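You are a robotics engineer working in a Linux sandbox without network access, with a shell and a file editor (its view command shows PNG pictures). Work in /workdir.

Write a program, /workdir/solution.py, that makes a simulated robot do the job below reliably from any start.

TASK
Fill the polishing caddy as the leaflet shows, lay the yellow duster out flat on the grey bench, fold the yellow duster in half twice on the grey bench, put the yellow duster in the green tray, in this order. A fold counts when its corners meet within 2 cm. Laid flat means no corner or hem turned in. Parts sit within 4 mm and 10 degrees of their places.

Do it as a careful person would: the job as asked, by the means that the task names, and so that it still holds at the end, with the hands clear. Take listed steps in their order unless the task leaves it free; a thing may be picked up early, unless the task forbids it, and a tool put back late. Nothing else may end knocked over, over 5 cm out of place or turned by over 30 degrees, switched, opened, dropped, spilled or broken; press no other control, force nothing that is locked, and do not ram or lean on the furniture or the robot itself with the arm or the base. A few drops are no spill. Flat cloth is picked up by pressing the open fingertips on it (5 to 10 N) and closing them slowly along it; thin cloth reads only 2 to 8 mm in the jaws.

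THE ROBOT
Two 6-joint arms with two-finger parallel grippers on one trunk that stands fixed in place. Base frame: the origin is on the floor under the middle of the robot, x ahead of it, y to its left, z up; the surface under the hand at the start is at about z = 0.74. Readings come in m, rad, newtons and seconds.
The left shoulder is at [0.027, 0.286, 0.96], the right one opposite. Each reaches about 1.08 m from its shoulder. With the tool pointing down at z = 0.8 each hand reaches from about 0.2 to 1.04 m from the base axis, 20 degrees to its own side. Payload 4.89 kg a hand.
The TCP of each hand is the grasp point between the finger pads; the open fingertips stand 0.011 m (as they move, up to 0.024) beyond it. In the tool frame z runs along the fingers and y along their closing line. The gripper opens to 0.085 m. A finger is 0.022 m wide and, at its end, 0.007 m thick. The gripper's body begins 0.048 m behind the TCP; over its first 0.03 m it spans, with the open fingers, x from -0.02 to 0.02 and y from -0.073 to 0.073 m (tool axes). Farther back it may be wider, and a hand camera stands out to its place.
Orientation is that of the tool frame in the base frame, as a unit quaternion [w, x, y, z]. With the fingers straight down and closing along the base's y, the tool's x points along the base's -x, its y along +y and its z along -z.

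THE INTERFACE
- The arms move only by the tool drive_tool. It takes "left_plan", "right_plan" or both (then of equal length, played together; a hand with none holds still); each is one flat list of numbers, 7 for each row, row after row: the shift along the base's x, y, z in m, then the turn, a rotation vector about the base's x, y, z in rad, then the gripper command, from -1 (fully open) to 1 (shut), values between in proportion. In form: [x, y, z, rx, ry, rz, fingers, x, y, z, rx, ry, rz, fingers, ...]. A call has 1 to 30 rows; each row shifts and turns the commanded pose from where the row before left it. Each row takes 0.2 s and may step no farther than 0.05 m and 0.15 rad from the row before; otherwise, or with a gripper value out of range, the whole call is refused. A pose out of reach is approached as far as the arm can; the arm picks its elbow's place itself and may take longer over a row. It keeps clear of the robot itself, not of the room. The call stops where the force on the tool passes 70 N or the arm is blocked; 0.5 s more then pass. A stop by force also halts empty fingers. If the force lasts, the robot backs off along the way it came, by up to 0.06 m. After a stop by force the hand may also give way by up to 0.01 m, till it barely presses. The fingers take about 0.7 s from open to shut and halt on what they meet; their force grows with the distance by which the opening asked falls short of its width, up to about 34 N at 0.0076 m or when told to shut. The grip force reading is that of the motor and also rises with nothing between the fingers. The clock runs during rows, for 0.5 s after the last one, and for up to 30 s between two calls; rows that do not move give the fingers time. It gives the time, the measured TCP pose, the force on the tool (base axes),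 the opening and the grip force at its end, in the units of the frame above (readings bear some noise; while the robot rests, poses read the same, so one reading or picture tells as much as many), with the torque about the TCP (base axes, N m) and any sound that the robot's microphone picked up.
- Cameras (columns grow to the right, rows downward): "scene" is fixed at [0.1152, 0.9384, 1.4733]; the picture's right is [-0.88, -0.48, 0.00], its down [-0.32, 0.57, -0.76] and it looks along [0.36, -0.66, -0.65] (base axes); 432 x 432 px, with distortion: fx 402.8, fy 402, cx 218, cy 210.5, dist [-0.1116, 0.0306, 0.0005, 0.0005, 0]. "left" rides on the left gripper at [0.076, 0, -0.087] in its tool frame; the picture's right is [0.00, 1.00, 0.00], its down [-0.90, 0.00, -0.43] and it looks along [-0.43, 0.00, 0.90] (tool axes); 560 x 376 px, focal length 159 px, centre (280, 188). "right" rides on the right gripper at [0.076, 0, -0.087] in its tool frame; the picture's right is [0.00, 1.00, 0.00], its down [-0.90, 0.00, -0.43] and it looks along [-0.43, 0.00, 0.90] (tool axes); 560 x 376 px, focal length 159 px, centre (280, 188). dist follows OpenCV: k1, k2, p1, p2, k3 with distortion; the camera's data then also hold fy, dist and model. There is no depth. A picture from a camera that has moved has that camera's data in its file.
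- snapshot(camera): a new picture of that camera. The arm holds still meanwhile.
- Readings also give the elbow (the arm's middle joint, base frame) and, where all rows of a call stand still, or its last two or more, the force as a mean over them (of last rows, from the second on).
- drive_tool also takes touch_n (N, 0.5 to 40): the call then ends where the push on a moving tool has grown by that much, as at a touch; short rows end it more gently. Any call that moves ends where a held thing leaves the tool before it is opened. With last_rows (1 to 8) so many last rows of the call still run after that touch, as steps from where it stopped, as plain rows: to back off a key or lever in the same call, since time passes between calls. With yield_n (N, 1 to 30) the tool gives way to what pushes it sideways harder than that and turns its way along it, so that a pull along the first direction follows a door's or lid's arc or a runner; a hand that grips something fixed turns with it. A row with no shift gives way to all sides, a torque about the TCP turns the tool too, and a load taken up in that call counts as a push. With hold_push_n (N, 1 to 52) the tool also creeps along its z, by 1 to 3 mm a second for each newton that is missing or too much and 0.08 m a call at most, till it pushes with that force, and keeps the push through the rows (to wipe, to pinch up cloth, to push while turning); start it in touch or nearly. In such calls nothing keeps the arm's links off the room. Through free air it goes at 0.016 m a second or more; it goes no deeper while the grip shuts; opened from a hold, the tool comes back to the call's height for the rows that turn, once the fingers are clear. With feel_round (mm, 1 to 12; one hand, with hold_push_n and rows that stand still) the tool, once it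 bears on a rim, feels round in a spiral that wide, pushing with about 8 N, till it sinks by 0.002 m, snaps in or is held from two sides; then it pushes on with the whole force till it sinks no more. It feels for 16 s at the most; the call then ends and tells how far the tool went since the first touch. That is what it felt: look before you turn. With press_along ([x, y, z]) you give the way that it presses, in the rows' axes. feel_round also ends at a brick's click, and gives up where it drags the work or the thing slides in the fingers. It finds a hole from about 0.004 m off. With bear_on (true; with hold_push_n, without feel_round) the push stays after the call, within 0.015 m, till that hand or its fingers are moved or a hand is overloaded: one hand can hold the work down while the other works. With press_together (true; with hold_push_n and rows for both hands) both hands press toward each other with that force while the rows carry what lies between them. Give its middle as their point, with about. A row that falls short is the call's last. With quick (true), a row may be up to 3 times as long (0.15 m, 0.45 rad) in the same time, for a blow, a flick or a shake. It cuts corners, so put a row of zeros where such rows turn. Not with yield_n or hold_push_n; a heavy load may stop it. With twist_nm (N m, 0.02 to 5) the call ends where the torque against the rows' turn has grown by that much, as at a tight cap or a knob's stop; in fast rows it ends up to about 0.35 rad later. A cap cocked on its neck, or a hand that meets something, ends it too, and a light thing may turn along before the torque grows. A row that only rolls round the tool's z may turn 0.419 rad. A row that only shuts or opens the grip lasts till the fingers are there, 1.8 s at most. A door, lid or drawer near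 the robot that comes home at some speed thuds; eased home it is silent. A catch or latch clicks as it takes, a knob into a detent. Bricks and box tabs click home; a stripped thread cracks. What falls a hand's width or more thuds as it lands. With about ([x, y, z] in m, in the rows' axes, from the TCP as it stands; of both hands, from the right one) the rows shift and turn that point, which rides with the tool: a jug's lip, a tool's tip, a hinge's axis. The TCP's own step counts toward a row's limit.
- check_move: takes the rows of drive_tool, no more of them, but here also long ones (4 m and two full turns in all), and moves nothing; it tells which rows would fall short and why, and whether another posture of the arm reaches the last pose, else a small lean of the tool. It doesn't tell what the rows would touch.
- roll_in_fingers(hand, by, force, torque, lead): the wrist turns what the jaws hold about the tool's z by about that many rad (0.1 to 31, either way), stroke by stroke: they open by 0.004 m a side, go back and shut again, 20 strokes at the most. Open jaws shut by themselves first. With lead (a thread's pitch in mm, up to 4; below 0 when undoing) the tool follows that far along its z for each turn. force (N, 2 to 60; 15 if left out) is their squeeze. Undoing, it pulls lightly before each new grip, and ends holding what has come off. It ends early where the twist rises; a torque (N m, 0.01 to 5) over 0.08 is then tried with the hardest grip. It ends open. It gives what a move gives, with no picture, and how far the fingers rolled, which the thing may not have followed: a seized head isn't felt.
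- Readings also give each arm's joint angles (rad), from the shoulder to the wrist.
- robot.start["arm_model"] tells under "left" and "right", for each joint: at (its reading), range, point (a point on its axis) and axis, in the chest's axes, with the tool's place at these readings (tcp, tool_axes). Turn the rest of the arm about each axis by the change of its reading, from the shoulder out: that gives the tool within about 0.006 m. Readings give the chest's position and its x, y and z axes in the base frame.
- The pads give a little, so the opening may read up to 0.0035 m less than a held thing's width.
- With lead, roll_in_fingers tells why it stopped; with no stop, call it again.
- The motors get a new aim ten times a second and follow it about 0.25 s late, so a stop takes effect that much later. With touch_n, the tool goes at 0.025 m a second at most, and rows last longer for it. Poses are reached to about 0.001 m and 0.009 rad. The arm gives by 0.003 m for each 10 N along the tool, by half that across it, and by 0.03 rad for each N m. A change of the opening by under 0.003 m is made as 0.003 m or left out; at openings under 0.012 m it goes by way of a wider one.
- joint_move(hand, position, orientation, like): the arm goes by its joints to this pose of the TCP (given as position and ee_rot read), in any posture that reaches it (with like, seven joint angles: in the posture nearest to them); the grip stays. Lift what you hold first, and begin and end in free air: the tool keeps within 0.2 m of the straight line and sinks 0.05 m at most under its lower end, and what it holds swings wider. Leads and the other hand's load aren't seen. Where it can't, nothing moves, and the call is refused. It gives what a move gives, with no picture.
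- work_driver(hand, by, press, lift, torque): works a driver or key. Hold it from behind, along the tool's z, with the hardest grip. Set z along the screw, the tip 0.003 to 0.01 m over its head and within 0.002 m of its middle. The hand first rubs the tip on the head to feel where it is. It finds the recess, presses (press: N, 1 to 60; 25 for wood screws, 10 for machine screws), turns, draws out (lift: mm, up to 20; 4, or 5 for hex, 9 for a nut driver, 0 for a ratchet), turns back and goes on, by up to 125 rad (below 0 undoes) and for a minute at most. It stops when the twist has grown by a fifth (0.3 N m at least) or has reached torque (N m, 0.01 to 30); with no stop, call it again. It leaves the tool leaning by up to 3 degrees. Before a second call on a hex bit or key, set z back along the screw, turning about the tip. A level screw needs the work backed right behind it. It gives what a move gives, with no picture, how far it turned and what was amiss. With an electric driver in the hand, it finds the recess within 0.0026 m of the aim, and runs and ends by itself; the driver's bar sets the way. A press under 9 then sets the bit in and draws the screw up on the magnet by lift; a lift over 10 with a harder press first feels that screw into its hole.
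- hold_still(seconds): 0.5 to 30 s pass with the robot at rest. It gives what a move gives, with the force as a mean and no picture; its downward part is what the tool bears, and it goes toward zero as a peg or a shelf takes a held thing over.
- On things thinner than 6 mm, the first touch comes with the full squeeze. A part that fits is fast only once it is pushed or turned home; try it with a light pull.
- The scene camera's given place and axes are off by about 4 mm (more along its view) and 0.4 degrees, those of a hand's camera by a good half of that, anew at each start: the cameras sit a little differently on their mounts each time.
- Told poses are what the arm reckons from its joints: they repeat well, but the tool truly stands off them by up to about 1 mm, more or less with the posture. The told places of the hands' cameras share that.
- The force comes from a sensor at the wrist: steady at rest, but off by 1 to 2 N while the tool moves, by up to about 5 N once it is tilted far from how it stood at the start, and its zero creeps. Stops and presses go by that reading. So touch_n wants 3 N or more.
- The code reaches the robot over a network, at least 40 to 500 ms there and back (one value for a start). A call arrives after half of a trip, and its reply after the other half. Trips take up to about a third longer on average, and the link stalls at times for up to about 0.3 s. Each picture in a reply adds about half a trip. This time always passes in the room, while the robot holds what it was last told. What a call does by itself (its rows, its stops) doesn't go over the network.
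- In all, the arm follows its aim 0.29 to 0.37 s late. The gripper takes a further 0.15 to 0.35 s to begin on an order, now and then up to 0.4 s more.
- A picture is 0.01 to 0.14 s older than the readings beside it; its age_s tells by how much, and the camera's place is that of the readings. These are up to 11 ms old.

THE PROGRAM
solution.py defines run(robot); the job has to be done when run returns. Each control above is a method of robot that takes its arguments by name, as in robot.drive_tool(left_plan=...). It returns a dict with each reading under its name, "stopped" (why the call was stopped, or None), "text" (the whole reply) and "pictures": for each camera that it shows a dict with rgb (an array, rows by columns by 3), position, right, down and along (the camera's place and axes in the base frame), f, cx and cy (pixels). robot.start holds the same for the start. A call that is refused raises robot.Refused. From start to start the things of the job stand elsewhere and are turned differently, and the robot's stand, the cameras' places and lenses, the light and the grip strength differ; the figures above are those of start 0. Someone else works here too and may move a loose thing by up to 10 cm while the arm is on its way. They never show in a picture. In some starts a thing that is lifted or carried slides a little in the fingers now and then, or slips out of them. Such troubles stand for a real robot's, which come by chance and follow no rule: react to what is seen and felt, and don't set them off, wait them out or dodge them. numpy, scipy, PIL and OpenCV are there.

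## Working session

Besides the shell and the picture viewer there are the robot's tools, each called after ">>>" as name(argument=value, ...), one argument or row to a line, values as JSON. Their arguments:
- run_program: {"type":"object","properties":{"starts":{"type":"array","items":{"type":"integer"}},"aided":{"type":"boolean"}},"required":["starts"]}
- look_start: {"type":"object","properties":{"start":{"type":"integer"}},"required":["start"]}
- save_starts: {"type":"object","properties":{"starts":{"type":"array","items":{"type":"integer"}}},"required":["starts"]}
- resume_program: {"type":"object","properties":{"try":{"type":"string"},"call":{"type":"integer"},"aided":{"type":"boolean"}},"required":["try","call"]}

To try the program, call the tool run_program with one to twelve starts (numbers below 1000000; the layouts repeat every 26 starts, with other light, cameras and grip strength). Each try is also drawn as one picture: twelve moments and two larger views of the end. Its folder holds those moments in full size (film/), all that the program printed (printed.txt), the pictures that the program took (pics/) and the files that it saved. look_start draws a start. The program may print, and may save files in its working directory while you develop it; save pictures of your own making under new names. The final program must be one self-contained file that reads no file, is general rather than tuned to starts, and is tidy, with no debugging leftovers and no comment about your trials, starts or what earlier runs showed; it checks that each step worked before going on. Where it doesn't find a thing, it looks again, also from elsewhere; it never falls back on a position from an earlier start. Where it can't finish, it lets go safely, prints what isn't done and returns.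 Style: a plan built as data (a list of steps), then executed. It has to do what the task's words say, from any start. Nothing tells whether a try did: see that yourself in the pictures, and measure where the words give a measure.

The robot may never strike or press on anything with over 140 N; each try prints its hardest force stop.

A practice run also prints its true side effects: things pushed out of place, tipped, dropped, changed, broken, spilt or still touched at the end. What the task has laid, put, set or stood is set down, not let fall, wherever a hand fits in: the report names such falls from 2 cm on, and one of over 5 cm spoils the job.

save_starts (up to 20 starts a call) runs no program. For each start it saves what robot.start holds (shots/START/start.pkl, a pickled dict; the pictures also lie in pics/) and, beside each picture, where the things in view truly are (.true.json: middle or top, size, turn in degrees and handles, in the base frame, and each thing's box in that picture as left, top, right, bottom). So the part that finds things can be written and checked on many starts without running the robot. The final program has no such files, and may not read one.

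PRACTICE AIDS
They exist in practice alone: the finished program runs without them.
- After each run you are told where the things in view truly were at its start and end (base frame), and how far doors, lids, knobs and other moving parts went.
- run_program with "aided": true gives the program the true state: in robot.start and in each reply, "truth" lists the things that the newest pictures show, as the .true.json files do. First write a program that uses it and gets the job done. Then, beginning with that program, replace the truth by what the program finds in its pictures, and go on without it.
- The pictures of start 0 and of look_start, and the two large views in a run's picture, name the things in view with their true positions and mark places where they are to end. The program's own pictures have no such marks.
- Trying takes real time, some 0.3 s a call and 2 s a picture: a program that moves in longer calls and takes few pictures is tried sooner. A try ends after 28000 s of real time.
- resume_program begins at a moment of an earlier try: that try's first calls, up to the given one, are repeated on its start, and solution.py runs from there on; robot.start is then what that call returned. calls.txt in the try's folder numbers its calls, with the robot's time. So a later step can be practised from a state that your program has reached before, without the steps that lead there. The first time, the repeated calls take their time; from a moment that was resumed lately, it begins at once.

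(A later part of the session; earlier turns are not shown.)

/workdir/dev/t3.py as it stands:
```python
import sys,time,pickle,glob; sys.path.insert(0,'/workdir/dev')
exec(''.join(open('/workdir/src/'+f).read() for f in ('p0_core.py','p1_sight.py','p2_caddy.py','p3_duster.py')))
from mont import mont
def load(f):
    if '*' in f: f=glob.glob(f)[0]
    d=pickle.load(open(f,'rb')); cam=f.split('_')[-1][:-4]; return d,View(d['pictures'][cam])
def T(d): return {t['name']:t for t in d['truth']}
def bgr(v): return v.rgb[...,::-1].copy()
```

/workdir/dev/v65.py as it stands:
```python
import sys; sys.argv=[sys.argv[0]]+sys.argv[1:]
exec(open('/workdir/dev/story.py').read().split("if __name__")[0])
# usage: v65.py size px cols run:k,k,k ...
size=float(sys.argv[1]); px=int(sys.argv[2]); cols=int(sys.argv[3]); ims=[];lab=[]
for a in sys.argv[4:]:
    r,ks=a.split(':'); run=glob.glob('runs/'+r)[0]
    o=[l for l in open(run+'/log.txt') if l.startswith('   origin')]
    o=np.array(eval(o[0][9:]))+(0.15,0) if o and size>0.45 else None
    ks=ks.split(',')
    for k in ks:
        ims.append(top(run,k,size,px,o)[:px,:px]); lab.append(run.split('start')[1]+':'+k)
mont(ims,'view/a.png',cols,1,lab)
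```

View /workdir/view/a.png

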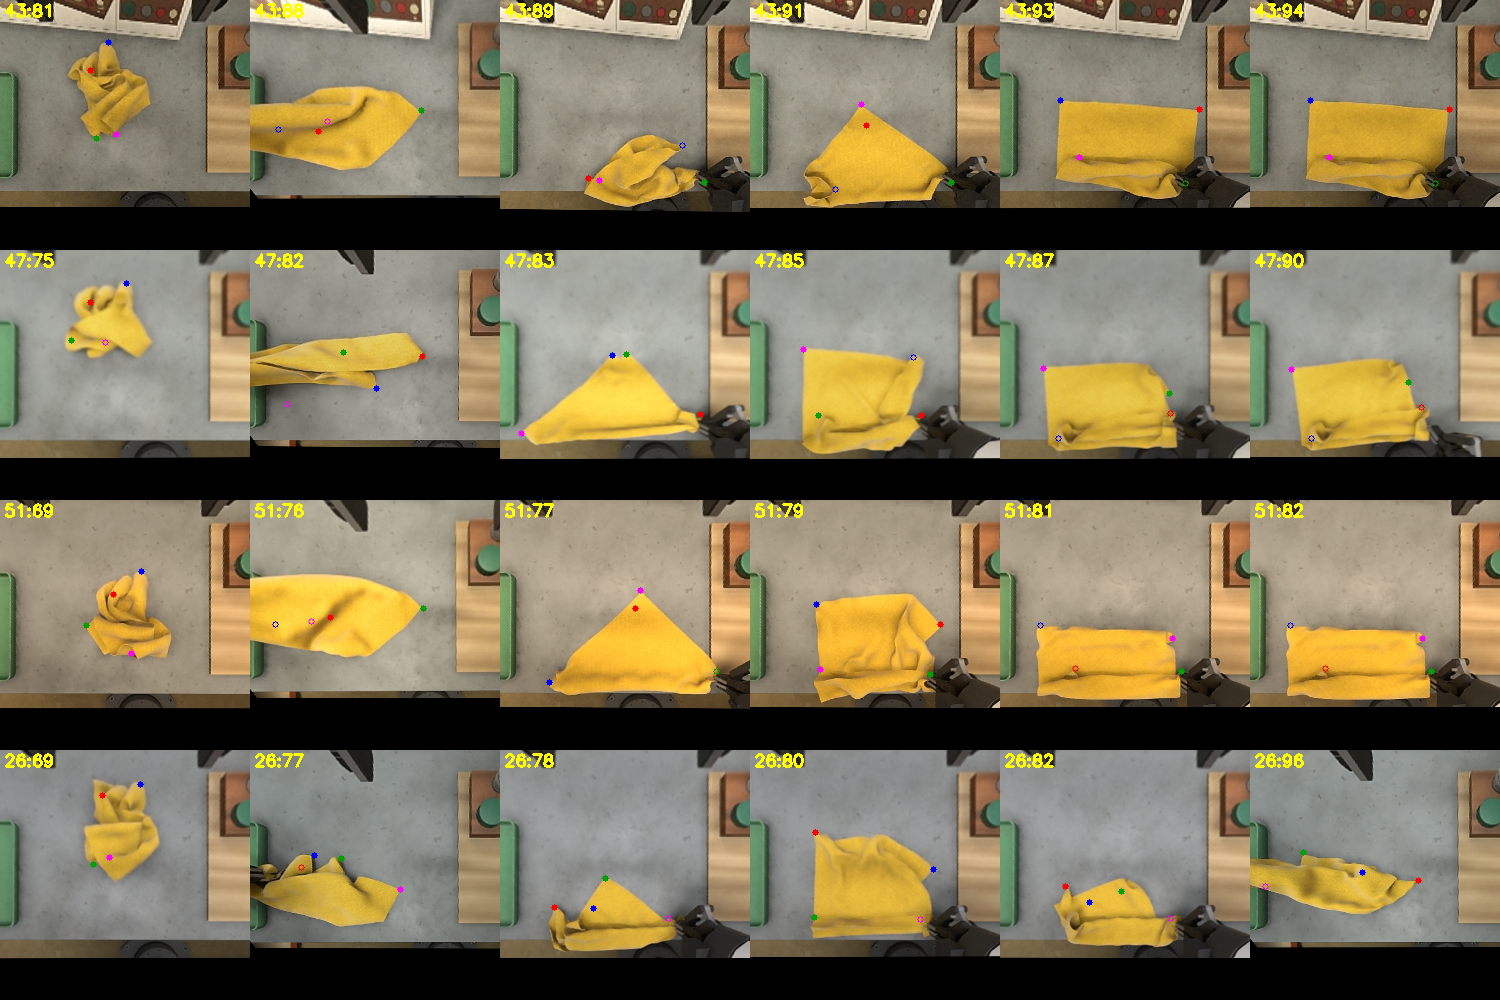

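```bash
cd /workdir && python dev/v65.py 0.25 300 5 065_start37:93,95,96,97,103 065_start39:140,142,143,144,150 065_start49:106,108,109,110,116 065_start41:102,104,106 065_start32:114,116
```

```text
(no output)
```

View /workdir/view/a.png

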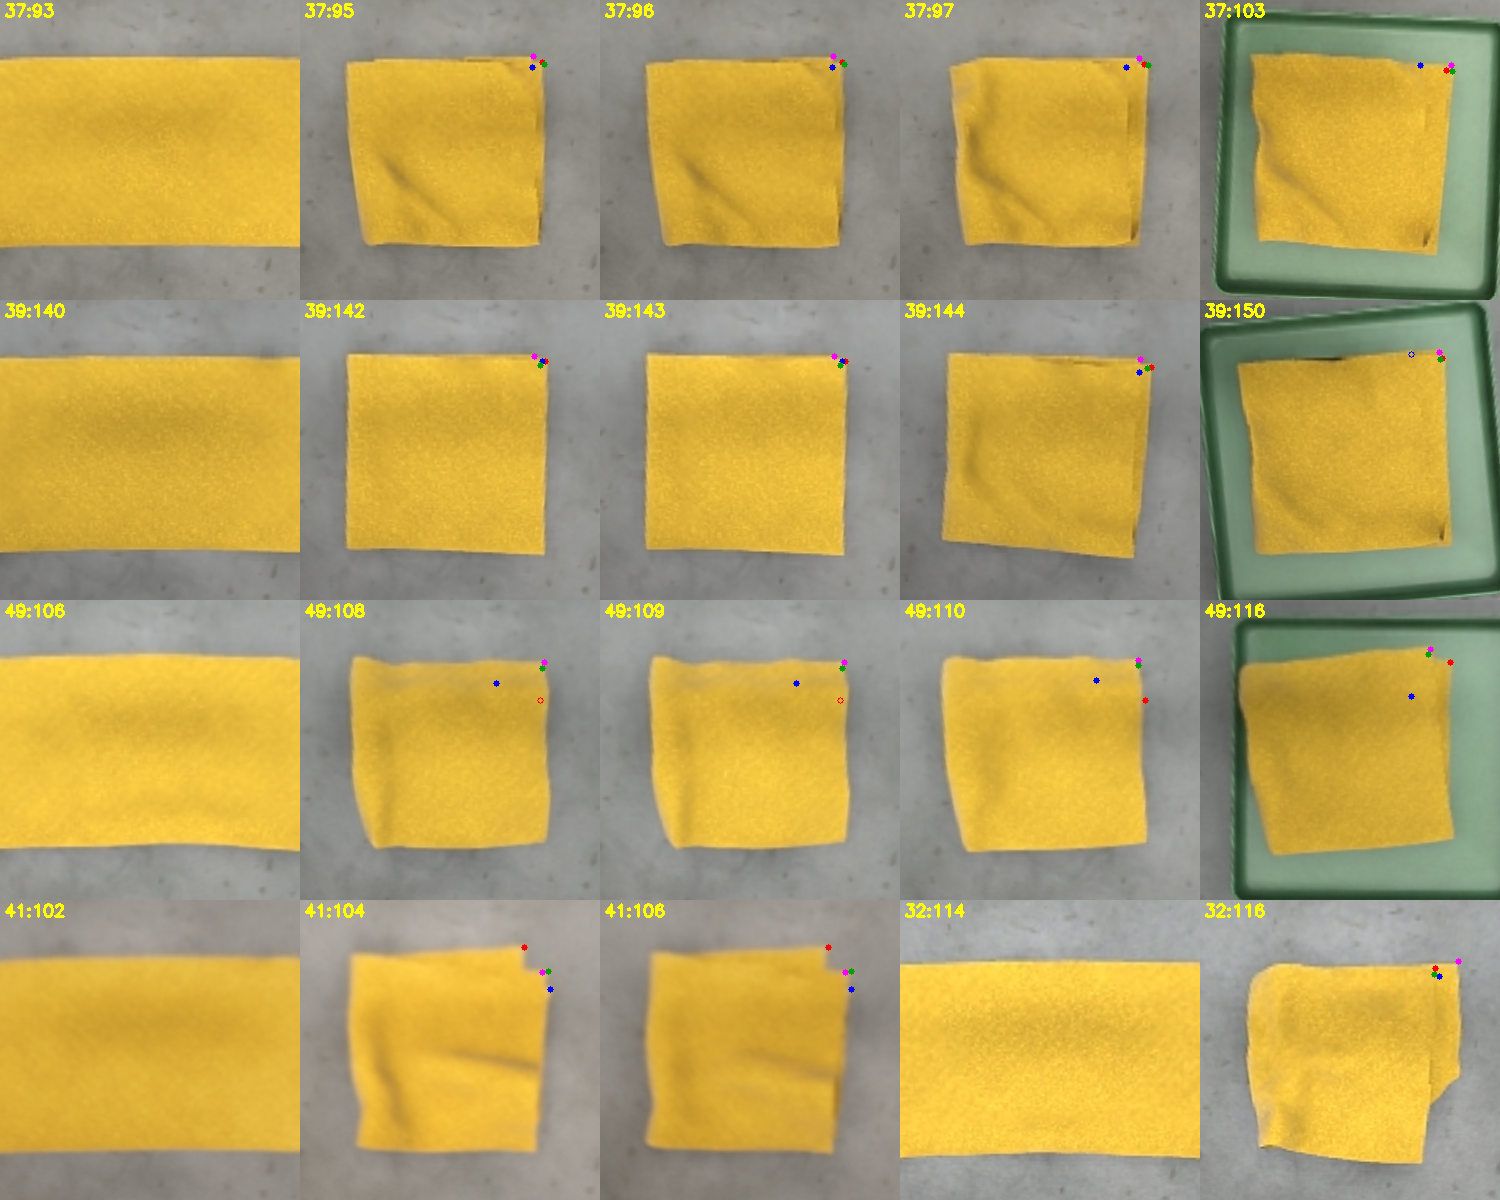

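```bash
cd /workdir && for r in runs/041_* runs/065_*; do awk -v r=$r '/> fold_once/{f=1} /> fold_again/{f=2} f==1&&/< pinch/{s=$4} f==2&&/hold_push_n/{match($0,/gap=[0-9.]+ gf=[0-9.]+/); a=substr($0,RSTART,RLENGTH)} f==2&&/< pinch/{g=$4} /= fold_again/{print r,"single",s,"closed",a,"final",g,$0; f=0}' $r/log.txt | cut -c1-200; done; ls dev/exp*.py | tr '\n' ' '; for r in runs/04[2-9]_* runs/05*_* runs/06[0-4]_*; do echo "$r: $(tr '\n' ';' < $r/printed.txt | cut -c1-260)"; done
```

```text
runs/041_start1 single 0.0023 closed gap=0.0035 gf=29.7 final 0.0035    = fold_again 0.26 0.766 [4, 4, 5, 15, 15, 18] [[2, -4, 0], [-3, -2, -1], [5, 11, -1], [-2, -5, 1]]
runs/041_start10 single 0.0024 closed gap=0.006 gf=3.6 final 0.0043    = fold_again 0.27 0.759 [5, 5, 8, 9, 10, 11] [[-4, -2, -1], [1, -3, 0], [5, -2, 2], [-2, 6, -1]]
runs/041_start11 single 0.0024 closed gap=0.0033 gf=35.8 final 0.0033    = fold_again 0.27 0.77 [8, 26, 28, 37, 40, 64] [[20, 29, 0], [-19, -22, -2], [1, -3, -2], [-3, -3, 5]]
runs/041_start14 single 0.0023 closed gap=0.0057 gf=3.8 final 0.0034    = fold_again 0.26 0.766 [5, 7, 9, 9, 12, 15] [[3, -4, -2], [-7, -1, 4], [5, 5, -2], [0, 0, -2]]
runs/041_start16 single 0.0023 closed gap=0.0039 gf=13.5 final 0.0037    = fold_again 0.26 0.765 [8, 8, 9, 10, 13, 16] [[5, -3, 0], [-3, -1, -2], [0, 9, -2], [-3, -6, 4]]
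runs/041_start7 single 0.0023 closed gap=0.0079 gf=13.2 final 0.0043    = fold_again 0.26 0.761 [4, 4, 7, 19, 21, 21] [[-1, -4, -2], [-1, -6, 1], [0, -5, 5], [2, 15, -2]]
runs/041_start9 single 0.0026 closed gap=0.007 gf=5.0 final 0.0032    = fold_again 0.24 0.771 [16, 31, 33, 59, 82, 89] [[30, -10, 7], [-52, 22, -5], [5, 7, -5], [18, -20, 2]]
runs/065_start32 single 0.0023 closed gap=0.006 gf=3.0 final 0.0036    = fold_again FAILED 0.25 0.776 [6, 6, 7, 20, 20, 23] [[1, 5, 1], [-5, 2, 2], [7, -14, -2], [-4, 6, -2]]
runs/065_start32 single 0.0023 closed gap=0.0064 gf=3.6 final 0.0032    = fold_again 0.28 0.767 [11, 14, 19, 27, 28, 34] [[17, -4, -2], [8, 6, -4], [-9, 3, 3], [-16, -5, 4]]
runs/065_start35 single 0.0024 closed gap=0.0061 gf=15.8 final 0.004    = fold_again 0.26 0.768 [5, 10, 10, 11, 14, 17] [[2, -5, 0], [-4, 2, 4], [7, 4, -5], [-7, -2, 2]]
runs/065_start35 single 0.0024 closed gap=0.0061 gf=3.8 final 0.004    = fold_again 0.27 0.767 [6, 11, 13, 13, 14, 15] [[5, 5, -4], [-2, -3, -3], [1, -7, 0], [-3, 6, 7]]
runs/065_start37 single 0.0026 closed gap=0.008 gf=9.8 final 0.0035    = fold_again 0.26 0.767 [2, 9, 10, 10, 11, 11] [[0, -4, 0], [-4, 5, 3], [5, 4, -1], [-1, -5, -1]]
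runs/065_start39 single 0.0025 closed gap=0.0072 gf=14.8 final 0.0043    = fold_again 0.27 0.756 [3, 5, 5, 9, 9, 10] [[0, -4, 0], [0, -2, 2], [4, 5, -2], [-3, 0, -1]]
runs/065_start41 single 0.0026 closed gap=0.0067 gf=18.7 final 0.0035    = fold_again 0.25 0.778 [5, 16, 16, 26, 28, 41] [[19, 14, -2], [-16, -7, 3], [-2, -1, 0], [-1, -6, -2]]
runs/065_start45 single 0.0024 closed gap=0.0038 gf=20.9 final 0.0038    = fold_again 0.26 0.766 [3, 7, 8, 9, 16, 17] [[-1, -7, 1], [0, 1, 0], [2, 9, -3], [-2, -5, 3]]
runs/065_start48 single 0.0024 closed gap=0.0064 gf=3.2 final 0.004    = fold_again 0.26 0.767 [3, 8, 8, 9, 17, 17] [[-2, -6, 1], [0, 1, -1], [5, 9, -2], [-4, -5, 3]]
runs/065_start49 single 0.0024 closed gap=0.0064 gf=4.5 final 0.0032    = fold_again 0.24 0.777 [5, 27, 32, 41, 41, 43] [[-18, -8, 6], [-4, 29, -3], [13, -11, -3], [8, -10, -2]]
runs/065_start51 single 0.0025 closed gap=0.0104 gf=30.5 final 0.0072    = fold_again FAILED 0.29 0.789 [20, 116, 121, 128, 133, 147] [[-57, 68, -6], [-42, -78, 7], [57, 11, 3], [43, 0, -6]]
dev/exp10.py dev/exp11.py dev/exp12.py dev/exp13.py dev/exp14.py dev/exp15.py dev/exp16.py dev/exp17.py dev/exp18.py dev/exp19.py dev/exp2.py dev/exp20.py dev/exp21.py dev/exp22.py dev/exp23.py dev/exp24.py dev/exp25.py dev/exp26.py dev/exp27.py dev/exp3.py dev/exp4.py dev/exp5.py dev/exp6.py dev/exp7.py dev/exp8.py dev/exp9.py runs/042_start1: [[778, 364, 741], [775, 47, 741], [460, 53, 741], [462, 365, 741]];corners [np.int64(3), np.int64(2)];pinch False [0.002, 0.0];creased t 203 [[-13, 7, 0], [-13, 8, 0], [3, 7, 0], [-1, -4, 0]] 0.752;smoothed t 229 [[-37, 0, 0], [-26, 3, 0], [-23, -15, 0], [-28,
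runs/043_start1: [[778, 364, 741], [775, 47, 741], [460, 53, 741], [462, 365, 741]];corners [3, 2] 0.014 0.018;pinch False [0.0, 0.0];creased t 208 [[-4, -3, 0], [-5, -1, 0], [-2, -1, 0], [0, -2, 0]] 0.745;corners [0, 1] 0.014 0.018;pinch False [0.0, 0.0];creased t 240 [[-1, -
runs/044_start17: [[416, 25, 746], [408, 338, 741], [724, 349, 741], [720, 43, 762]];before t 285 snap 2 [[0, 0, 0], [0, 0, 0], [0, 0, 0], [0, 0, 0]] [746, 741, 741, 762] 0.762;   pressed [745, 22, 741] 0.0691 [-1.5  0.3  6.9];smoothed 0 7 0.068 t 318 snap 7 [[10, -10, 0], [11,
runs/045_start17: [[416, 25, 746], [408, 338, 741], [724, 349, 741], [720, 43, 762]];   pressed [746, 741, 741, 741] 0.0 [-5.3  2.4 19.7] [719, 45, 765];pressed (1, -1) [0.02] 20 8 t 293 snap 3 [[4, -4, 0], [5, -3, 0], [2, -3, 0], [12, -11, -6]] [746, 741, 741, 756] 0.756;   pr
runs/047_start11: 0.085 0.028 7 0.005;gathered [[-1, -28, 0], [-1, -27, 0], [-4, 26, 0], [-4, 26, -1]] 0.0264 0.765;pinched [[14, -59, 0], [4, -37, 1], [-25, 33, 0], [-27, 36, 1]] 0.0048;hover spread 63 [[74, 17, -140], [65, -12, -156], [48, -23, -160], [43, -37, -147]] top 0.9
runs/048_start11: 0.066 0.0 7 0.005;gathered [[3, -34, 0], [2, -27, 0], [2, 31, 0], [2, 31, -1]] 0.0044 0.778;pinched [[4, -33, 1], [3, -27, 0], [2, 36, 0], [3, 36, -1]] 0.0033;hover spread 48 [[72, 13, -150], [69, -8, -161], [57, -25, -157], [57, -33, -152]] top 0.921 gap 0.00
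runs/049_start11: 0.085 0.04 5 0.005;gathered [[-1, -22, 0], [0, -21, 0], [-2, 20, 0], [-2, 21, -1]] 0.0392 0.759;pinched [[0, -31, 0], [1, -31, 0], [-2, 16, 0], [1, 34, -1]] 0.004;hover spread 34 [[70, 10, -152], [68, -7, -159], [52, 7, -175], [64, -16, -153]] top 0.906 gap 0.
runs/050_start11: 0.075 0.018 7 -0.02;gathered [[-10, -22, 0], [-9, -22, 0], [-9, 23, 0], [-9, 23, 0]] 0.0161 0.767;pinched [[-10, -25, 0], [-8, -24, 0], [-9, 29, 0], [-9, 29, -1]] 0.0048;hover spread 69 [[80, 14, -159], [51, 11, -175], [80, -38, -154], [75, -47, -147]] top 0.9
runs/051_start11: 0.066 0.016;pinched [[9, -35, 0], [4, -23, 0], [1, 24, 0], [3, 36, -2]] 0.0029;hover spread 34 [[62, 7, -150], [59, -10, -168], [59, -16, -168], [59, -27, -147]] top 0.925 gap 0.0029;end spread 33 [[6, 16, -1], [-11, -12, -3], [1, -12, -3], [3, 7, 8]] top 0.77
runs/052_start11: 0.066 -0.016;pinched [[-17, -21, 2], [-15, -16, 0], [-9, 28, 0], [-9, 28, -1]] 0.0048;hover spread 67 [[59, 34, -163], [21, 18, -180], [70, -9, -164], [74, -16, -157]] top 0.918 gap 0.0048;
runs/053_start11: 0.074 0.016;pinched [[10, -36, 0], [4, -23, 0], [1, 23, 0], [0, 34, -1]] 0.0029;hover spread 30 [[64, 8, -150], [58, -11, -168], [57, -13, -170], [60, -20, -147]] top 0.925 gap 0.0029;end spread 38 [[9, 19, -1], [-12, -13, -3], [1, -13, -3], [3, 8, 8]] top 0.7
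runs/054_start11: 0.074 -0.016;pinched [[-16, -18, 1], [-15, -16, 0], [-13, 27, 0], [-12, 27, -2]] 0.0048;hover spread 53 [[51, 38, -163], [29, 19, -178], [65, 1, -164], [70, -7, -158]] top 0.918 gap 0.0048;
runs/055_start11: True [5, 131];scooped spread 312 [[61, 16, -34], [56, 18, -37], [76, -293, -46], [76, -291, -39]] top 0.785 gap 0.004;0 spread 306 [[59, 26, -32], [54, 26, -37], [76, -274, -90], [76, -272, -84]] top 0.828 gap 0.004;1 spread 279 [[57, 35, -22], [53, 37, -26], 
runs/056_start11: True [5, 131];scooped spread 311 [[61, 16, -36], [55, 17, -39], [75, -293, -47], [75, -291, -40]] top 0.783 gap 0.004;0 spread 314 [[65, 26, -26], [58, 30, -33], [77, -282, -59], [77, -278, -53]] top 0.795 gap 0.004;1 spread 285 [[64, 36, -13], [57, 44, -7], [
runs/057_start11: True [4, 131];scooped spread 312 [[63, 17, -33], [57, 19, -35], [76, -292, -46], [76, -291, -39]] top 0.782 gap 0.0044;dragged spread 313 [[63, 15, -36], [58, 16, -39], [74, -296, -47], [74, -294, -40]] top 0.782 gap 0.0044;[4, 135];down spread 69 [[69, 33, -1
runs/058_start11: True [4, 141];scooped spread 315 [[61, 10, -46], [57, 12, -46], [76, -302, -46], [76, -300, -40]] top 0.782 gap 0.0024;dragged spread 315 [[61, 10, -47], [58, 11, -47], [74, -304, -47], [75, -302, -41]] top 0.782 gap 0.0024;[5, 143];down spread 71 [[64, 42, -9
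runs/059_start11: start spread 21 [[-3, -4, 2], [-3, 6, 8], [4, -1, -10], [4, 1, -2]] from tcp [6, -102, -281] top 0.763 gap 0.0851;toe [592, 167, 739];under spread 20 [[-3, -5, 2], [-3, 5, 8], [4, -1, -10], [3, 1, -2]] from tcp [72, -139, -23] top 0.763 gap 0.0451;shut spread 
runs/060_start11: start spread 21 [[-3, -5, 3], [-3, 6, 8], [4, -2, -10], [4, 0, -2]] from tcp [5, -102, -279] top 0.763 gap 0.0851;toe [591, 166, 740];under spread 21 [[-3, -5, 3], [-3, 6, 8], [4, -2, -10], [4, 1, -2]] from tcp [72, -154, -21] top 0.763 gap 0.0304;shut spread 
runs/061_start11: C;start spread 24 [[-3, -4, 3], [-3, 8, 10], [2, -3, -11], [2, -1, -4]] from tcp [4, -102, -279] top 0.763 gap 0.0851;pressed spread 24 [[-3, -4, 3], [-3, 8, 11], [2, -3, -10], [2, -1, -3]] from tcp [76, -143, -53] top 0.763 gap 0.02;pressed spread 24 [[-3, -4
runs/062_start11: E;tight spread 307 [[8, 152, 0], [6, 154, 0], [-9, -154, 0], [-4, -153, 1]] from tcp [57, 136, -47] top 0.782 gap 0.0035;start spread 14 [[2, 1, -4], [-6, 1, -4], [2, -5, 6], [0, 4, 0]] from tcp [0, 228, -286] top 0.768 gap 0.0847;tight spread 21 [[2, 2, -6], 
runs/063_start11: D;start spread 21 [[-4, -3, 3], [-2, 7, 9], [2, -2, -10], [2, 0, -3]] from tcp [5, -102, -280] top 0.763 gap 0.0851;tight spread 21 [[-3, -4, 3], [-2, 6, 9], [2, -3, -10], [2, -1, -3]] from tcp [75, -143, -42] top 0.784 gap 0.0024;rim spread 32 [[-1, 6, 2], [0
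runs/064_start11: 0;tight spread 313 [[10, 154, 0], [7, 156, 0], [-2, -156, 0], [-13, -154, 1]] from tcp [64, 132, -47] top 0.774 gap 0.002;start spread 180 [[-2, 60, -6], [-6, 63, -7], [46, -109, -7], [-37, -13, 21]] from tcp [8, 92, -282] top 0.779 gap 0.0851;tight spread 178
```

```bash
cd /workdir && for n in 22 23 24 25 26 27; do echo "## exp$n"; cat dev/exp$n.py | cut -c1-220; done 2>/dev/null | head -150
```

```text
## exp22
def rel(robot,a,tag,hand='left'):
    robot.snapshot(camera=hand); o=own(robot); t=robot.thing('yellow duster')
    print(tag,'spread',spread_of(o),mm(o-(a.place(hand) if tag=='hover' else o.mean(0))),'top',t['top_z'],'gap',a.gap(hand)); return o
VARS=[(0.066,0.016),(0.066,-0.016),(0.074,0.016),(0.074,-0.016)]
def run(robot):
    robot=Spy(robot); a=resumed(robot); d=DusterWork(a,None); h='left'
    d.origin=np.array([0.445,0.097 if 'start11' in os.getcwd() else 0.2])
    gap,dx=VARS[(RUN-51)%len(VARS)]; print(gap,dx)
    d.stand_by('right')
    box=d.outline().box; o0=own(robot); xy=box.place((dx,-0.0015)); s=d.spot(0.135+dx,-0.165); axes=closing_along(box.axes[1])
    d.pinch({h:(xy,axes)},gap)
    robot.snapshot(camera=h); print('pinched',mm(own(robot)-o0),a.gap(h))
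    touch = CLOTH_Z + SIDE / 2 + 0.02 - 0.27 * gap
    def P(run,z,lean): return (at(s+LEFT*run,z),leaning(closing_along(LEFT),LEFT,lean))
    d.carry({h:[(at(xy,0.86),),(at((xy+s)/2,touch+0.02),)]+[P(0,touch+0.018,0.2)]*4}); o=rel(robot,a,'hover')
    if np.ptp(o[:,0])>0.03: return
    d.carry({h:[P(*q) for q in [(0.05, touch - 0.024, 0.2), (0.12, touch - 0.034, 0.3), (0.22, 0.785, 0.6), (0.24, 0.773, 0.6)]]})
    d.release(h,gap=0.022); b=d.outline().box; o=rel(robot,a,'end'); print(mm(b.size),mm(b.centre-d.origin))
    if spread_of(o)>40: return
    print(d.scoop(b,0.6)); p=a.place(h)
    d.carry({h:[(p+at(b.axes[1]*0.012,0.01),),(p+at(b.axes[1]*0.03,-0.012),)]})
    d.release(h,gap=0.022); b=d.outline().box; o=rel(robot,a,'tidy'); print(mm(b.size),mm(b.centre-d.origin))
## exp23
def rel(robot,a,tag,hand='left'):
    robot.snapshot(camera='scene'); o=own(robot); t=robot.thing('yellow duster')
    print(tag,'spread',spread_of(o),mm(o-(a.place(hand) if tag!='end' else o.mean(0))),'top',t['top_z'],'gap',a.gap(hand)); return o
VARS=[[(0.13,0.83,0.3),(0.07,0.885,0.0),(0.0,0.9,-0.3),(-0.07,0.875,-0.6),(-0.125,0.825,-0.8),(-0.15,0.779,-0.8)],
      [(0.13,0.80,0.0),(0.08,0.82,-0.5),(0.0,0.83,-0.8),(-0.07,0.82,-0.8),(-0.125,0.80,-0.8),(-0.15,0.779,-0.8)]]
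def run(robot):
    robot=Spy(robot); a=resumed(robot); d=DusterWork(a,None); h='left'
    d.origin=np.array([0.445,0.097 if 'start11' in os.getcwd() else 0.2])
    prof=VARS[(RUN-55)%len(VARS)]
    d.stand_by('right')
    box=d.outline().box; o0=own(robot); w=box.axes[1]
    print(d.scoop(box,0.6), mm(box.local(a.place(h)))); rel(robot,a,'scooped')
    for i,(y,z,lean) in enumerate(prof):
        d.carry({h:[(at(box.place((0.005,y)),z),leaning(closing_along(w),w,lean))]}); rel(robot,a,str(i))
    d.release(h,gap=0.022); b=d.outline().box; o=rel(robot,a,'end'); print(mm(b.size),mm(b.centre-d.origin))
## exp24
def rel(robot,a,tag,hand='left'):
    robot.snapshot(camera='scene'); o=own(robot); t=robot.thing('yellow duster')
    print(tag,'spread',spread_of(o),mm(o-(a.place(hand) if tag!='end' else o.mean(0))),'top',t['top_z'],'gap',a.gap(hand)); return o
VARS=[(0.6,0.016,[(0.12,0.83,0.3),(0.07,0.88,0.0),(0.0,0.89,-0.3),(-0.06,0.868,-0.6),(-0.11,0.825,-0.8),(-0.134,0.777,-0.8)]),
      (0.6,0.006,[(0.13,0.83,0.3),(0.07,0.885,0.0),(0.0,0.90,-0.3),(-0.07,0.875,-0.6),(-0.12,0.825,-0.8),(-0.144,0.777,-0.8)])]
def run(robot):
    robot=Spy(robot); a=resumed(robot); d=DusterWork(a,None); h='left'
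    d.origin=np.array([0.445,0.097 if 'start11' in os.getcwd() else 0.2])
    lean,depth,prof=VARS[(RUN-57)%len(VARS)]
    d.stand_by('right')
    box=d.outline().box; o0=own(robot); w=box.axes[1]
    box.size[1]+=2*(0.016-depth)
    print(d.scoop(box,lean), mm(box.local(a.place(h)))); rel(robot,a,'scooped')
    d.carry({h:[(a.place(h)+at(w*0.05,0),)]}); o=rel(robot,a,'dragged')
    box.centre=box.centre+w*((o-o0)[np.argsort(o[:,1])[:2],1].mean()); print(mm(box.local(a.place(h))))
    d.carry({h:[(at(box.place((0.005,y)),z),leaning(closing_along(w),w,lean)) for y,z,lean in prof]}); rel(robot,a,'down')
    d.release(h,gap=0.022); s=d.outline(); b=s.box; o=rel(robot,a,'end'); print(mm(b.size),mm(b.centre-d.origin),mm(np.linalg.norm(s.edge - b.corners()[:, None], axis=-1).min(1)))
    if RUN==57:
        class L: board=Box((0.655,-0.23),0,BOARD_SIZE)
        d.layout=L
        try: d.put_in_tray()
        except Trouble as t: print(t)
        rel(robot,a,'end')
## exp25
def rel(robot,a,tag,hand='left'):
    robot.snapshot(camera='scene'); o=own(robot); t=robot.thing('yellow duster')
    print(tag,'spread',spread_of(o),mm(o-o.mean(0)),'from tcp',mm(o.mean(0)-a.place(hand)),'top',t['top_z'],'gap',a.gap(hand)); return o
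VARS=[(0.6,0.045,0.016),(0.9,0.03,0.024)]
def run(robot):
    robot=Spy(robot); a=resumed(robot); d=DusterWork(a,None); h='left'
    d.origin=np.array([0.445,0.097 if 'start11' in os.getcwd() else 0.2])
    lean,gap,depth=VARS[(RUN-59)%len(VARS)]
    box=d.outline().box; w=box.axes[1]; o0=own(robot); d.scoop(box,0.6)
    d.carry({h:[(a.place(h)+at(w*0.055,0),)]}); box.centre=box.centre+w*0.051
    prof=[(0.12,0.83,0.3),(0.07,0.88,0.0),(0.0,0.89,-0.3),(-0.06,0.868,-0.6),(-0.115,0.825,-0.8),(-0.139,0.777,-0.8)]
    d.carry({h:[(at(box.place((0.005,y)),z),leaning(closing_along(w),w,l)) for y,z,l in prof]})
    d.release(h,gap=0.022)
    box=d.outline().box; way=box.axes[1]; rel(robot,a,'start')
    axes = leaning(closing_along(way), way, lean)
    toe = axes[:, 2] * tip_reach(gap) - axes[:, 1] * np.sign(axes[2, 1]) * (gap / 2 + 0.007)
    before, under = (box.place((0.005, box.size[1] / 2 + beyond)) for beyond in (0.012, -depth))
    a.move("left", (at(before, 0.85) - toe, axes, gap), (at(before, BENCH_Z + 0.01) - toe,))
    a.go("left", (at(before, BENCH_Z - 0.01) - toe,), touch_n=3); print('toe',mm(a.place(h)+toe))
    a.go("left", (at(under - toe[:2], a.place("left")[2] + 0.0005),), step=0.012); rel(robot,a,'under')
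    a.go("left", (None, None, 0.0), (None,)); rel(robot,a,'shut')
    d.tighten(h); rel(robot,a,'tight')
    tray=Box((0.655,0.464),math.radians(-2),(0.23,0.23))
    axes = leaning(closing_along(tray.axes[1]), tray.axes[1], 0.6)
    d.carry({h:[(at(a.place("left"), 0.81),),(at(tray.place((0.008,-0.115)),0.825),axes)]}); rel(robot,a,'rim')
    d.carry({h:[(at(tray.place((0.008,r)),z),axes) for r,z in ((-0.02, 0.81), (0.04, 0.785), (0.073, 0.777))]}); rel(robot,a,'in')
    d.release(h,gap=0.022); rel(robot,a,'end')
## exp26
def rel(robot,a,tag,hand='left'):
    robot.snapshot(camera='scene'); o=own(robot); t=robot.thing('yellow duster')
    print(tag,'spread',spread_of(o),mm(o-o.mean(0)),'from tcp',mm(o.mean(0)-a.place(hand)),'top',t['top_z'],'gap',a.gap(hand)); return o
def scoop2(robot,a,d,box,way,lean,gap,depth,dx=0.005):
    s=np.sign(way@box.axes[1])
    axes = leaning(closing_along(way), way, lean)
    toe = axes[:, 2] * tip_reach(gap) - axes[:, 1] * np.sign(axes[2, 1]) * (gap / 2 + 0.007)
    before, under = (box.place((dx, s*(box.size[1] / 2 + beyond))) for beyond in (0.012, -depth))
    a.move("left", (at(before, 0.85) - toe, axes, gap), (at(before, BENCH_Z + 0.01) - toe,))
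    a.go("left", (at(before, BENCH_Z - 0.01) - toe,), touch_n=3)
    a.go("left", (at(under - toe[:2], a.place("left")[2] + 0.0005),), step=0.012)
    a.go("left", (None, None, 0.0), (None,))
    d.tighten('left'); rel(robot,a,'tight')
def run(robot):
    robot=Spy(robot); a=resumed(robot); d=DusterWork(a,None); h='left'
    d.origin=np.array([0.445,0.097 if 'start11' in os.getcwd() else 0.2])
    V='CED'[(RUN-61)%3]; print(V)
    box=d.outline().box; w=box.axes[1]; o0=own(robot); d.scoop(box,0.6)
    d.carry({h:[(a.place(h)+at(w*0.055,0),)]}); box.centre=box.centre+w*0.051
    s=1
    if V=='E':
        d.carry({h:[(at(a.place(h)[:2]+w*0.02,0.776),)]}); d.release(h,gap=0.022); box=d.outline().box; w=box.axes[1]; s=-1
        scoop2(robot,a,d,box,-w,0.6,0.045,0.016)
    prof=[(0.12,0.83,0.3),(0.07,0.88,0.0),(0.0,0.89,-0.3),(-0.06,0.868,-0.6),(-0.115,0.825,-0.8),(-0.139,0.777,-0.8)]
    d.carry({h:[(at(box.place((0.005,s*y)),z),leaning(closing_along(w),w,s*l)) for y,z,l in prof]})
    d.release(h,gap=0.022)
    box=d.outline().box; way=box.axes[1]; rel(robot,a,'start')
    if V=='C':
        for dx in (0.0,0.055,-0.055):
            p=box.place((dx,box.size[1]/2-0.014)); z=BENCH_Z+tip_reach(0.02)
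            a.move(h,(at(p,z+0.04),tool(-math.pi/2),0.02)); a.go(h,(at(p,z+0.02),)); a.go(h,(at(p,z-0.005),),touch_n=5); a.go(h,(at(p,z+0.04),)); rel(robot,a,'pressed')
        box=d.outline().box; way=box.axes[1]
    if V=='D': scoop2(robot,a,d,box,way,0.8,0.06,0.03)
    else: scoop2(robot,a,d,box,way,0.6,0.045,0.016)
    tray=Box((0.655,0.464),math.radians(-2),(0.23,0.23))
    axes = leaning(closing_along(tray.axes[1]), tray.axes[1], 0.6)
    if V=='E':
        d.carry({h:[(at(a.place("left"), 0.83),),(at(tray.place((0.008,-0.115)),0.84),axes)]}); rel(robot,a,'rim')
        d.carry({h:[(at(tray.place((0.008,r)),z),axes) for r,z in ((0.0, 0.825), (0.068, 0.815), (0.068, 0.777))]}); rel(robot,a,'in')
    else:
        d.carry({h:[(at(a.place("left"), 0.81),),(at(tray.place((0.008,-0.115)),0.825),axes)]}); rel(robot,a,'rim')
        d.carry({h:[(at(tray.place((0.008,r)),z),axes) for r,z in ((-0.02, 0.81), (0.04, 0.785), (0.07, 0.777))]}); rel(robot,a,'in')
    d.release(h,gap=0.022); rel(robot,a,'end'); a.look_down_on(h,tray.centre,1.0)
## exp27
def rel(robot,a,tag,hand='left'):
    robot.snapshot(camera='scene'); o=own(robot); t=robot.thing('yellow duster')
    print(tag,'spread',spread_of(o),mm(o-o.mean(0)),'from tcp',mm(o.mean(0)-a.place(hand)),'top',t['top_z'],'gap',a.gap(hand)); return o
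def scoop2(robot,a,d,box,way,lean,gap,depth,dx=0.005):
    s=np.sign(way@box.axes[1])
    axes = leaning(closing_along(way), way, lean)
    toe = axes[:, 2] * tip_reach(gap) - axes[:, 1] * np.sign(axes[2, 1]) * (gap / 2 + 0.007)
    before, under = (box.place((dx, s*(box.size[1] / 2 + beyond))) for beyond in (0.012, -depth))
    a.move("left", (at(before, 0.85) - toe, axes, gap), (at(before, BENCH_Z + 0.01) - toe,))
    a.go("left", (at(before, BENCH_Z - 0.01) - toe,), touch_n=3)
    a.go("left", (at(under - toe[:2], a.place("left")[2] + 0.0005),), step=0.012)
    a.go("left", (None, None, 0.0), (None,))
    d.tighten('left'); rel(robot,a,'tight')
def run(robot):
```

```bash
cd /workdir && for r in runs/04[6-9]_* runs/05*_* runs/06[0-4]_*; do echo "$r:"; grep -v -E '^(Traceback|  File|    )' $r/printed.txt | cut -c1-150; done | head -150
```

```text
runs/046_start11:
pinched [[8, -49, 0], [-1, -34, 0], [-33, 26, 0], [-36, 31, 1]] 0.0048
<run_path>.Trouble: the right hand fell short of its aim
runs/047_start11:
0.085 0.028 7 0.005
gathered [[-1, -28, 0], [-1, -27, 0], [-4, 26, 0], [-4, 26, -1]] 0.0264 0.765
pinched [[14, -59, 0], [4, -37, 1], [-25, 33, 0], [-27, 36, 1]] 0.0048
hover spread 63 [[74, 17, -140], [65, -12, -156], [48, -23, -160], [43, -37, -147]] top 0.92 gap 0.0048
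end spread 59 [[29, 24, -1], [6, -4, -4], [-15, -14, -2], [-18, -5, 6]] top 0.772 gap 0.0851
runs/048_start11:
0.066 0.0 7 0.005
gathered [[3, -34, 0], [2, -27, 0], [2, 31, 0], [2, 31, -1]] 0.0044 0.778
pinched [[4, -33, 1], [3, -27, 0], [2, 36, 0], [3, 36, -1]] 0.0033
hover spread 48 [[72, 13, -150], [69, -8, -161], [57, -25, -157], [57, -33, -152]] top 0.921 gap 0.0033
end spread 31 [[13, 16, -3], [4, -6, -4], [-7, -7, 1], [-8, -4, 6]] top 0.763 gap 0.0851
runs/049_start11:
0.085 0.04 5 0.005
gathered [[-1, -22, 0], [0, -21, 0], [-2, 20, 0], [-2, 21, -1]] 0.0392 0.759
pinched [[0, -31, 0], [1, -31, 0], [-2, 16, 0], [1, 34, -1]] 0.004
hover spread 34 [[70, 10, -152], [68, -7, -159], [52, 7, -175], [64, -16, -153]] top 0.906 gap 0.004
end spread 58 [[12, 20, -2], [0, 5, -2], [-15, -32, -2], [4, 8, 8]] top 0.785 gap 0.0851
runs/050_start11:
0.075 0.018 7 -0.02
gathered [[-10, -22, 0], [-9, -22, 0], [-9, 23, 0], [-9, 23, 0]] 0.0161 0.767
pinched [[-10, -25, 0], [-8, -24, 0], [-9, 29, 0], [-9, 29, -1]] 0.0048
hover spread 69 [[80, 14, -159], [51, 11, -175], [80, -38, -154], [75, -47, -147]] top 0.911 gap 0.0044
end spread 71 [[22, 15, -1], [-46, -7, -1], [12, -5, -1], [11, -4, 4]] top 0.767 gap 0.0851
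runs/051_start11:
0.066 0.016
pinched [[9, -35, 0], [4, -23, 0], [1, 24, 0], [3, 36, -2]] 0.0029
hover spread 34 [[62, 7, -150], [59, -10, -168], [59, -16, -168], [59, -27, -147]] top 0.925 gap 0.0029
end spread 33 [[6, 16, -1], [-11, -12, -3], [1, -12, -3], [3, 7, 8]] top 0.778 gap 0.0851
[159, 175] [138, 7]
True
tidy spread 33 [[7, 14, -1], [-11, -12, -3], [0, -10, -2], [3, 8, 6]] top 0.774 gap 0.0851
[160, 176] [137, 25]
runs/052_start11:
0.066 -0.016
pinched [[-17, -21, 2], [-15, -16, 0], [-9, 28, 0], [-9, 28, -1]] 0.0048
hover spread 67 [[59, 34, -163], [21, 18, -180], [70, -9, -164], [74, -16, -157]] top 0.918 gap 0.0048
runs/053_start11:
0.074 0.016
pinched [[10, -36, 0], [4, -23, 0], [1, 23, 0], [0, 34, -1]] 0.0029
hover spread 30 [[64, 8, -150], [58, -11, -168], [57, -13, -170], [60, -20, -147]] top 0.925 gap 0.0029
end spread 38 [[9, 19, -1], [-12, -13, -3], [1, -13, -3], [3, 8, 8]] top 0.777 gap 0.0851
[161, 175] [140, 5]
True
tidy spread 37 [[10, 16, 0], [-12, -14, -3], [-1, -12, -2], [2, 9, 7]] top 0.774 gap 0.0847
[162, 176] [138, 23]
runs/054_start11:
0.074 -0.016
pinched [[-16, -18, 1], [-15, -16, 0], [-13, 27, 0], [-12, 27, -2]] 0.0048
hover spread 53 [[51, 38, -163], [29, 19, -178], [65, 1, -164], [70, -7, -158]] top 0.918 gap 0.0048
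runs/055_start11:
True [5, 131]
scooped spread 312 [[61, 16, -34], [56, 18, -37], [76, -293, -46], [76, -291, -39]] top 0.785 gap 0.004
0 spread 306 [[59, 26, -32], [54, 26, -37], [76, -274, -90], [76, -272, -84]] top 0.828 gap 0.004
1 spread 279 [[57, 35, -22], [53, 37, -26], [76, -215, -143], [76, -213, -137]] top 0.882 gap 0.004
2 spread 226 [[67, 25, -25], [59, 36, -24], [75, -144, -160], [75, -142, -154]] top 0.901 gap 0.004
3 spread 155 [[71, 26, -19], [66, 35, -25], [75, -75, -134], [75, -73, -128]] top 0.877 gap 0.0035
4 spread 81 [[70, 31, -20], [68, 34, -23], [74, -19, -84], [74, -17, -77]] top 0.831 gap 0.0035
5 spread 48 [[72, 28, -10], [68, 35, -10], [71, 5, -47], [71, 6, -41]] top 0.804 gap 0.0035
end spread 30 [[-2, -16, 3], [2, -7, 7], [-2, 11, -6], [0, 13, -4]] top 0.761 gap 0.0851
[161, 172] [139, -84]
runs/056_start11:
True [5, 131]
scooped spread 311 [[61, 16, -36], [55, 17, -39], [75, -293, -47], [75, -291, -40]] top 0.783 gap 0.004
0 spread 314 [[65, 26, -26], [58, 30, -33], [77, -282, -59], [77, -278, -53]] top 0.795 gap 0.004
1 spread 285 [[64, 36, -13], [57, 44, -7], [76, -231, -79], [76, -228, -73]] top 0.823 gap 0.0035
2 spread 193 [[72, 22, -22], [70, 31, -25], [75, -151, -89], [75, -148, -83]] top 0.842 gap 0.0035
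3 spread 126 [[72, 23, -18], [70, 31, -24], [75, -82, -79], [75, -79, -73]] top 0.83 gap 0.0035
4 spread 75 [[75, 17, -6], [70, 32, -12], [74, -26, -59], [74, -24, -52]] top 0.811 gap 0.0035
5 spread 55 [[74, 14, 1], [68, 34, -4], [71, -2, -46], [71, -1, -39]] top 0.802 gap 0.0035
end spread 20 [[2, -11, 1], [1, -3, 9], [-2, 6, -8], [-2, 7, -4]] top 0.763 gap 0.0851
[162, 168] [139, -88]
runs/057_start11:
True [4, 131]
scooped spread 312 [[63, 17, -33], [57, 19, -35], [76, -292, -46], [76, -291, -39]] top 0.782 gap 0.0044
dragged spread 313 [[63, 15, -36], [58, 16, -39], [74, -296, -47], [74, -294, -40]] top 0.782 gap 0.0044
[4, 135]
down spread 69 [[69, 33, -11], [65, 42, -4], [70, -19, -36], [70, -18, -31]] top 0.794 gap 0.004
end spread 24 [[-1, -5, 1], [3, 10, 10], [-1, -3, -9], [-1, -3, -4]] top 0.762 gap 0.0851
[163, 160] [135, -25] [6, 5, 5, 7]
end spread 35 [[3, 6, 2], [7, 19, 5], [-4, -13, -7], [-5, -12, -1]] top 0.767 gap 0.0851
runs/058_start11:
True [4, 141]
scooped spread 315 [[61, 10, -46], [57, 12, -46], [76, -302, -46], [76, -300, -40]] top 0.782 gap 0.0024
dragged spread 315 [[61, 10, -47], [58, 11, -47], [74, -304, -47], [75, -302, -41]] top 0.782 gap 0.0024
[5, 143]
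down spread 71 [[64, 42, -9], [57, 49, 0], [73, -10, -36], [73, -9, -29]] top 0.795 gap 0.002
end spread 22 [[-3, -5, 2], [0, 9, 9], [1, -3, -9], [1, -2, -2]] top 0.763 gap 0.0851
[160, 160] [135, -23] [3, 5, 4, 6]
runs/059_start11:
start spread 21 [[-3, -4, 2], [-3, 6, 8], [4, -1, -10], [4, 1, -2]] from tcp [6, -102, -281] top 0.763 gap 0.0851
toe [592, 167, 739]
under spread 20 [[-3, -5, 2], [-3, 5, 8], [4, -1, -10], [3, 1, -2]] from tcp [72, -139, -23] top 0.763 gap 0.0451
shut spread 23 [[-3, -1, 4], [-3, 8, 8], [4, -5, -10], [4, -2, -2]] from tcp [72, -148, -23] top 0.765 gap 0.0029
tight spread 24 [[-3, -1, 3], [-3, 10, 8], [3, -6, -10], [3, -3, -2]] from tcp [73, -146, -37] top 0.776 gap 0.0029
rim spread 32 [[-1, 6, 2], [-1, 16, 8], [1, -12, -9], [1, -10, -1]] from tcp [67, -134, -75] top 0.814 gap 0.0029
in spread 35 [[-2, 8, 3], [-2, 18, 7], [1, -13, -9], [1, -11, -2]] from tcp [71, -157, -24] top 0.768 gap 0.0029
end spread 34 [[-2, 8, 3], [-2, 17, 7], [1, -13, -9], [1, -11, -2]] from tcp [70, -180, -147] top 0.767 gap 0.022
runs/060_start11:
start spread 21 [[-3, -5, 3], [-3, 6, 8], [4, -2, -10], [4, 0, -2]] from tcp [5, -102, -279] top 0.763 gap 0.0851
toe [591, 166, 740]
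under spread 21 [[-3, -5, 3], [-3, 6, 8], [4, -2, -10], [4, 1, -2]] from tcp [72, -154, -21] top 0.763 gap 0.0304
shut spread 23 [[-3, -6, 2], [-3, 8, 9], [3, -3, -10], [3, -1, -2]] from tcp [72, -162, -21] top 0.766 gap 0.0015
tight spread 24 [[-3, -5, 3], [-3, 10, 9], [2, -3, -10], [2, -1, -2]] from tcp [72, -161, -35] top 0.775 gap 0.0015
rim spread 25 [[-2, -4, 4], [0, 15, 6], [1, -6, -8], [1, -5, -1]] from tcp [57, -153, -75] top 0.808 gap 0.0015
in spread 35 [[-3, -8, 2], [0, 23, 6], [1, -9, -8], [1, -7, -1]] from tcp [79, -169, -25] top 0.778 gap 0.0015
end spread 35 [[-3, -8, 2], [0, 24, 7], [1, -8, -7], [1, -6, -1]] from tcp [78, -193, -148] top 0.774 gap 0.0224
runs/061_start11:
C
start spread 24 [[-3, -4, 3], [-3, 8, 10], [2, -3, -11], [2, -1, -4]] from tcp [4, -102, -279] top 0.763 gap 0.0851
pressed spread 24 [[-3, -4, 3], [-3, 8, 11], [2, -3, -10], [2, -1, -3]] from tcp [76, -143, -53] top 0.763 gap 0.02
pressed spread 24 [[-3, -4, 3], [-2, 8, 11], [2, -3, -10], [3, -1, -3]] from tcp [23, -143, -53] top 0.762 gap 0.02
pressed spread 24 [[-3, -4, 3], [-2, 7, 11], [2, -3, -10], [3, -1, -3]] from tcp [133, -145, -52] top 0.763 gap 0.02
tight spread 27 [[-2, -1, 3], [-2, 11, 10], [2, -7, -10], [2, -5, -2]] from tcp [73, -146, -37] top 0.776 gap 0.0024
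rim spread 33 [[0, 5, 2], [0, 16, 9], [0, -11, -10], [0, -9, -2]] from tcp [66, -135, -74] top 0.813 gap 0.0024
in spread 36 [[-1, 7, 2], [0, 18, 7], [1, -14, -9], [1, -12, -2]] from tcp [71, -158, -25] top 0.773 gap 0.0029
end spread 35 [[-2, 7, 2], [0, 18, 7], [0, -13, -9], [0, -12, -2]] from tcp [70, -180, -147] top 0.77 gap 0.0216
runs/062_start11:
E
tight spread 307 [[8, 152, 0], [6, 154, 0], [-9, -154, 0], [-4, -153, 1]] from tcp [57, 136, -47] top 0.782 gap 0.0035
start spread 14 [[2, 1, -4], [-6, 1, -4], [2, -5, 6], [0, 4, 0]] from tcp [0, 228, -286] top 0.768 gap 0.0847
tight spread 21 [[2, 2, -6], [-5, 2, -6], [2, -5, 12], [1, 1, 1]] from tcp [73, -14, -51] top 0.767 gap 0.0
<run_path>.Trouble: the duster slipped out of the fingers
runs/063_start11:
D
start spread 21 [[-4, -3, 3], [-2, 7, 9], [2, -2, -10], [2, 0, -3]] from tcp [5, -102, -280] top 0.763 gap 0.0851
tight spread 21 [[-3, -4, 3], [-2, 6, 9], [2, -3, -10], [2, -1, -3]] from tcp [75, -143, -42] top 0.784 gap 0.0024
rim spread 32 [[-1, 6, 2], [0, 15, 8], [0, -11, -10], [-1, -9, -2]] from tcp [65, -137, -74] top 0.813 gap 0.0024
in spread 33 [[-1, 7, 4], [0, 16, 8], [1, -13, -8], [1, -11, -2]] from tcp [71, -158, -25] top 0.767 gap 0.0029
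end spread 33 [[-1, 8, 4], [0, 17, 7], [1, -12, -8], [1, -11, -2]] from tcp [70, -181, -145] top 0.767 gap 0.0216
runs/064_start11:
0
tight spread 313 [[10, 154, 0], [7, 156, 0], [-2, -156, 0], [-13, -154, 1]] from tcp [64, 132, -47] top 0.774 gap 0.002
start spread 180 [[-2, 60, -6], [-6, 63, -7], [46, -109, -7], [-37, -13, 21]] from tcp [8, 92, -282] top 0.779 gap 0.0851
tight spread 178 [[-4, 56, 6], [-12, 56, 0], [54, -108, -17], [-39, -5, 11]] from tcp [55, -41, -31] top 0.788 gap 0.0059
rim spread 180 [[3, 55, 20], [-4, 54, 12], [37, -104, -57], [-36, -5, 23]] from tcp [48, -42, -43] top 0.836 gap 0.0059
in spread 191 [[1, 60, -3], [-6, 61, -7], [42, -124, -6], [-38, 4, 14]] from tcp [49, -49, -24] top 0.781 gap 0.0059
end spread 196 [[1, 63, -4], [-3, 64, -4], [35, -128, -1], [-34, 2, 8]] from tcp [55, -68, -151] top 0.781 gap 0.022
```

```bash
cd /workdir && cat dev/v39.py; python dev/v39.py 047_start11 048_start11 049_start11 051_start11 053_start11
```

```text
exec(open('/workdir/dev/t3.py').read())
import sys
ims=[];lab=[]
for run in sys.argv[1:]:
    fs=sorted(glob.glob(f'runs/{run}/snap*'))
    for f in fs:
        d=pickle.load(open(f,'rb')); cam=f.split('_')[-1][:-4]; p=d['pictures'][cam]; im=np.asarray(p['rgb'])[...,::-1].copy()
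        t=T(d)['yellow duster']; c=np.array(t['centre'])
        if cam=='scene':
            q=(c-p['position'])@np.array([p['right'],p['down'],p['along']]).T; u,v=(q[:2]/q[2]*p['f']+[p['cx'],p['cy']]).astype(int)
            im=cv2.resize(cv2.getRectSubPix(im,(130,130),(float(u),float(v)-10)),(300,300),interpolation=cv2.INTER_CUBIC)
        else:
            v=View(p); g=Grid(c[:2]-0.18,c[:2]+0.18,0.36/299); im=v.sample(im,g.points(0.745))[::-1,::-1].copy()
        ims.append(im); lab.append(run[:3]+' '+f.split('snap')[1][:3])
mont(ims,'view/a.png',5,1,lab)
```

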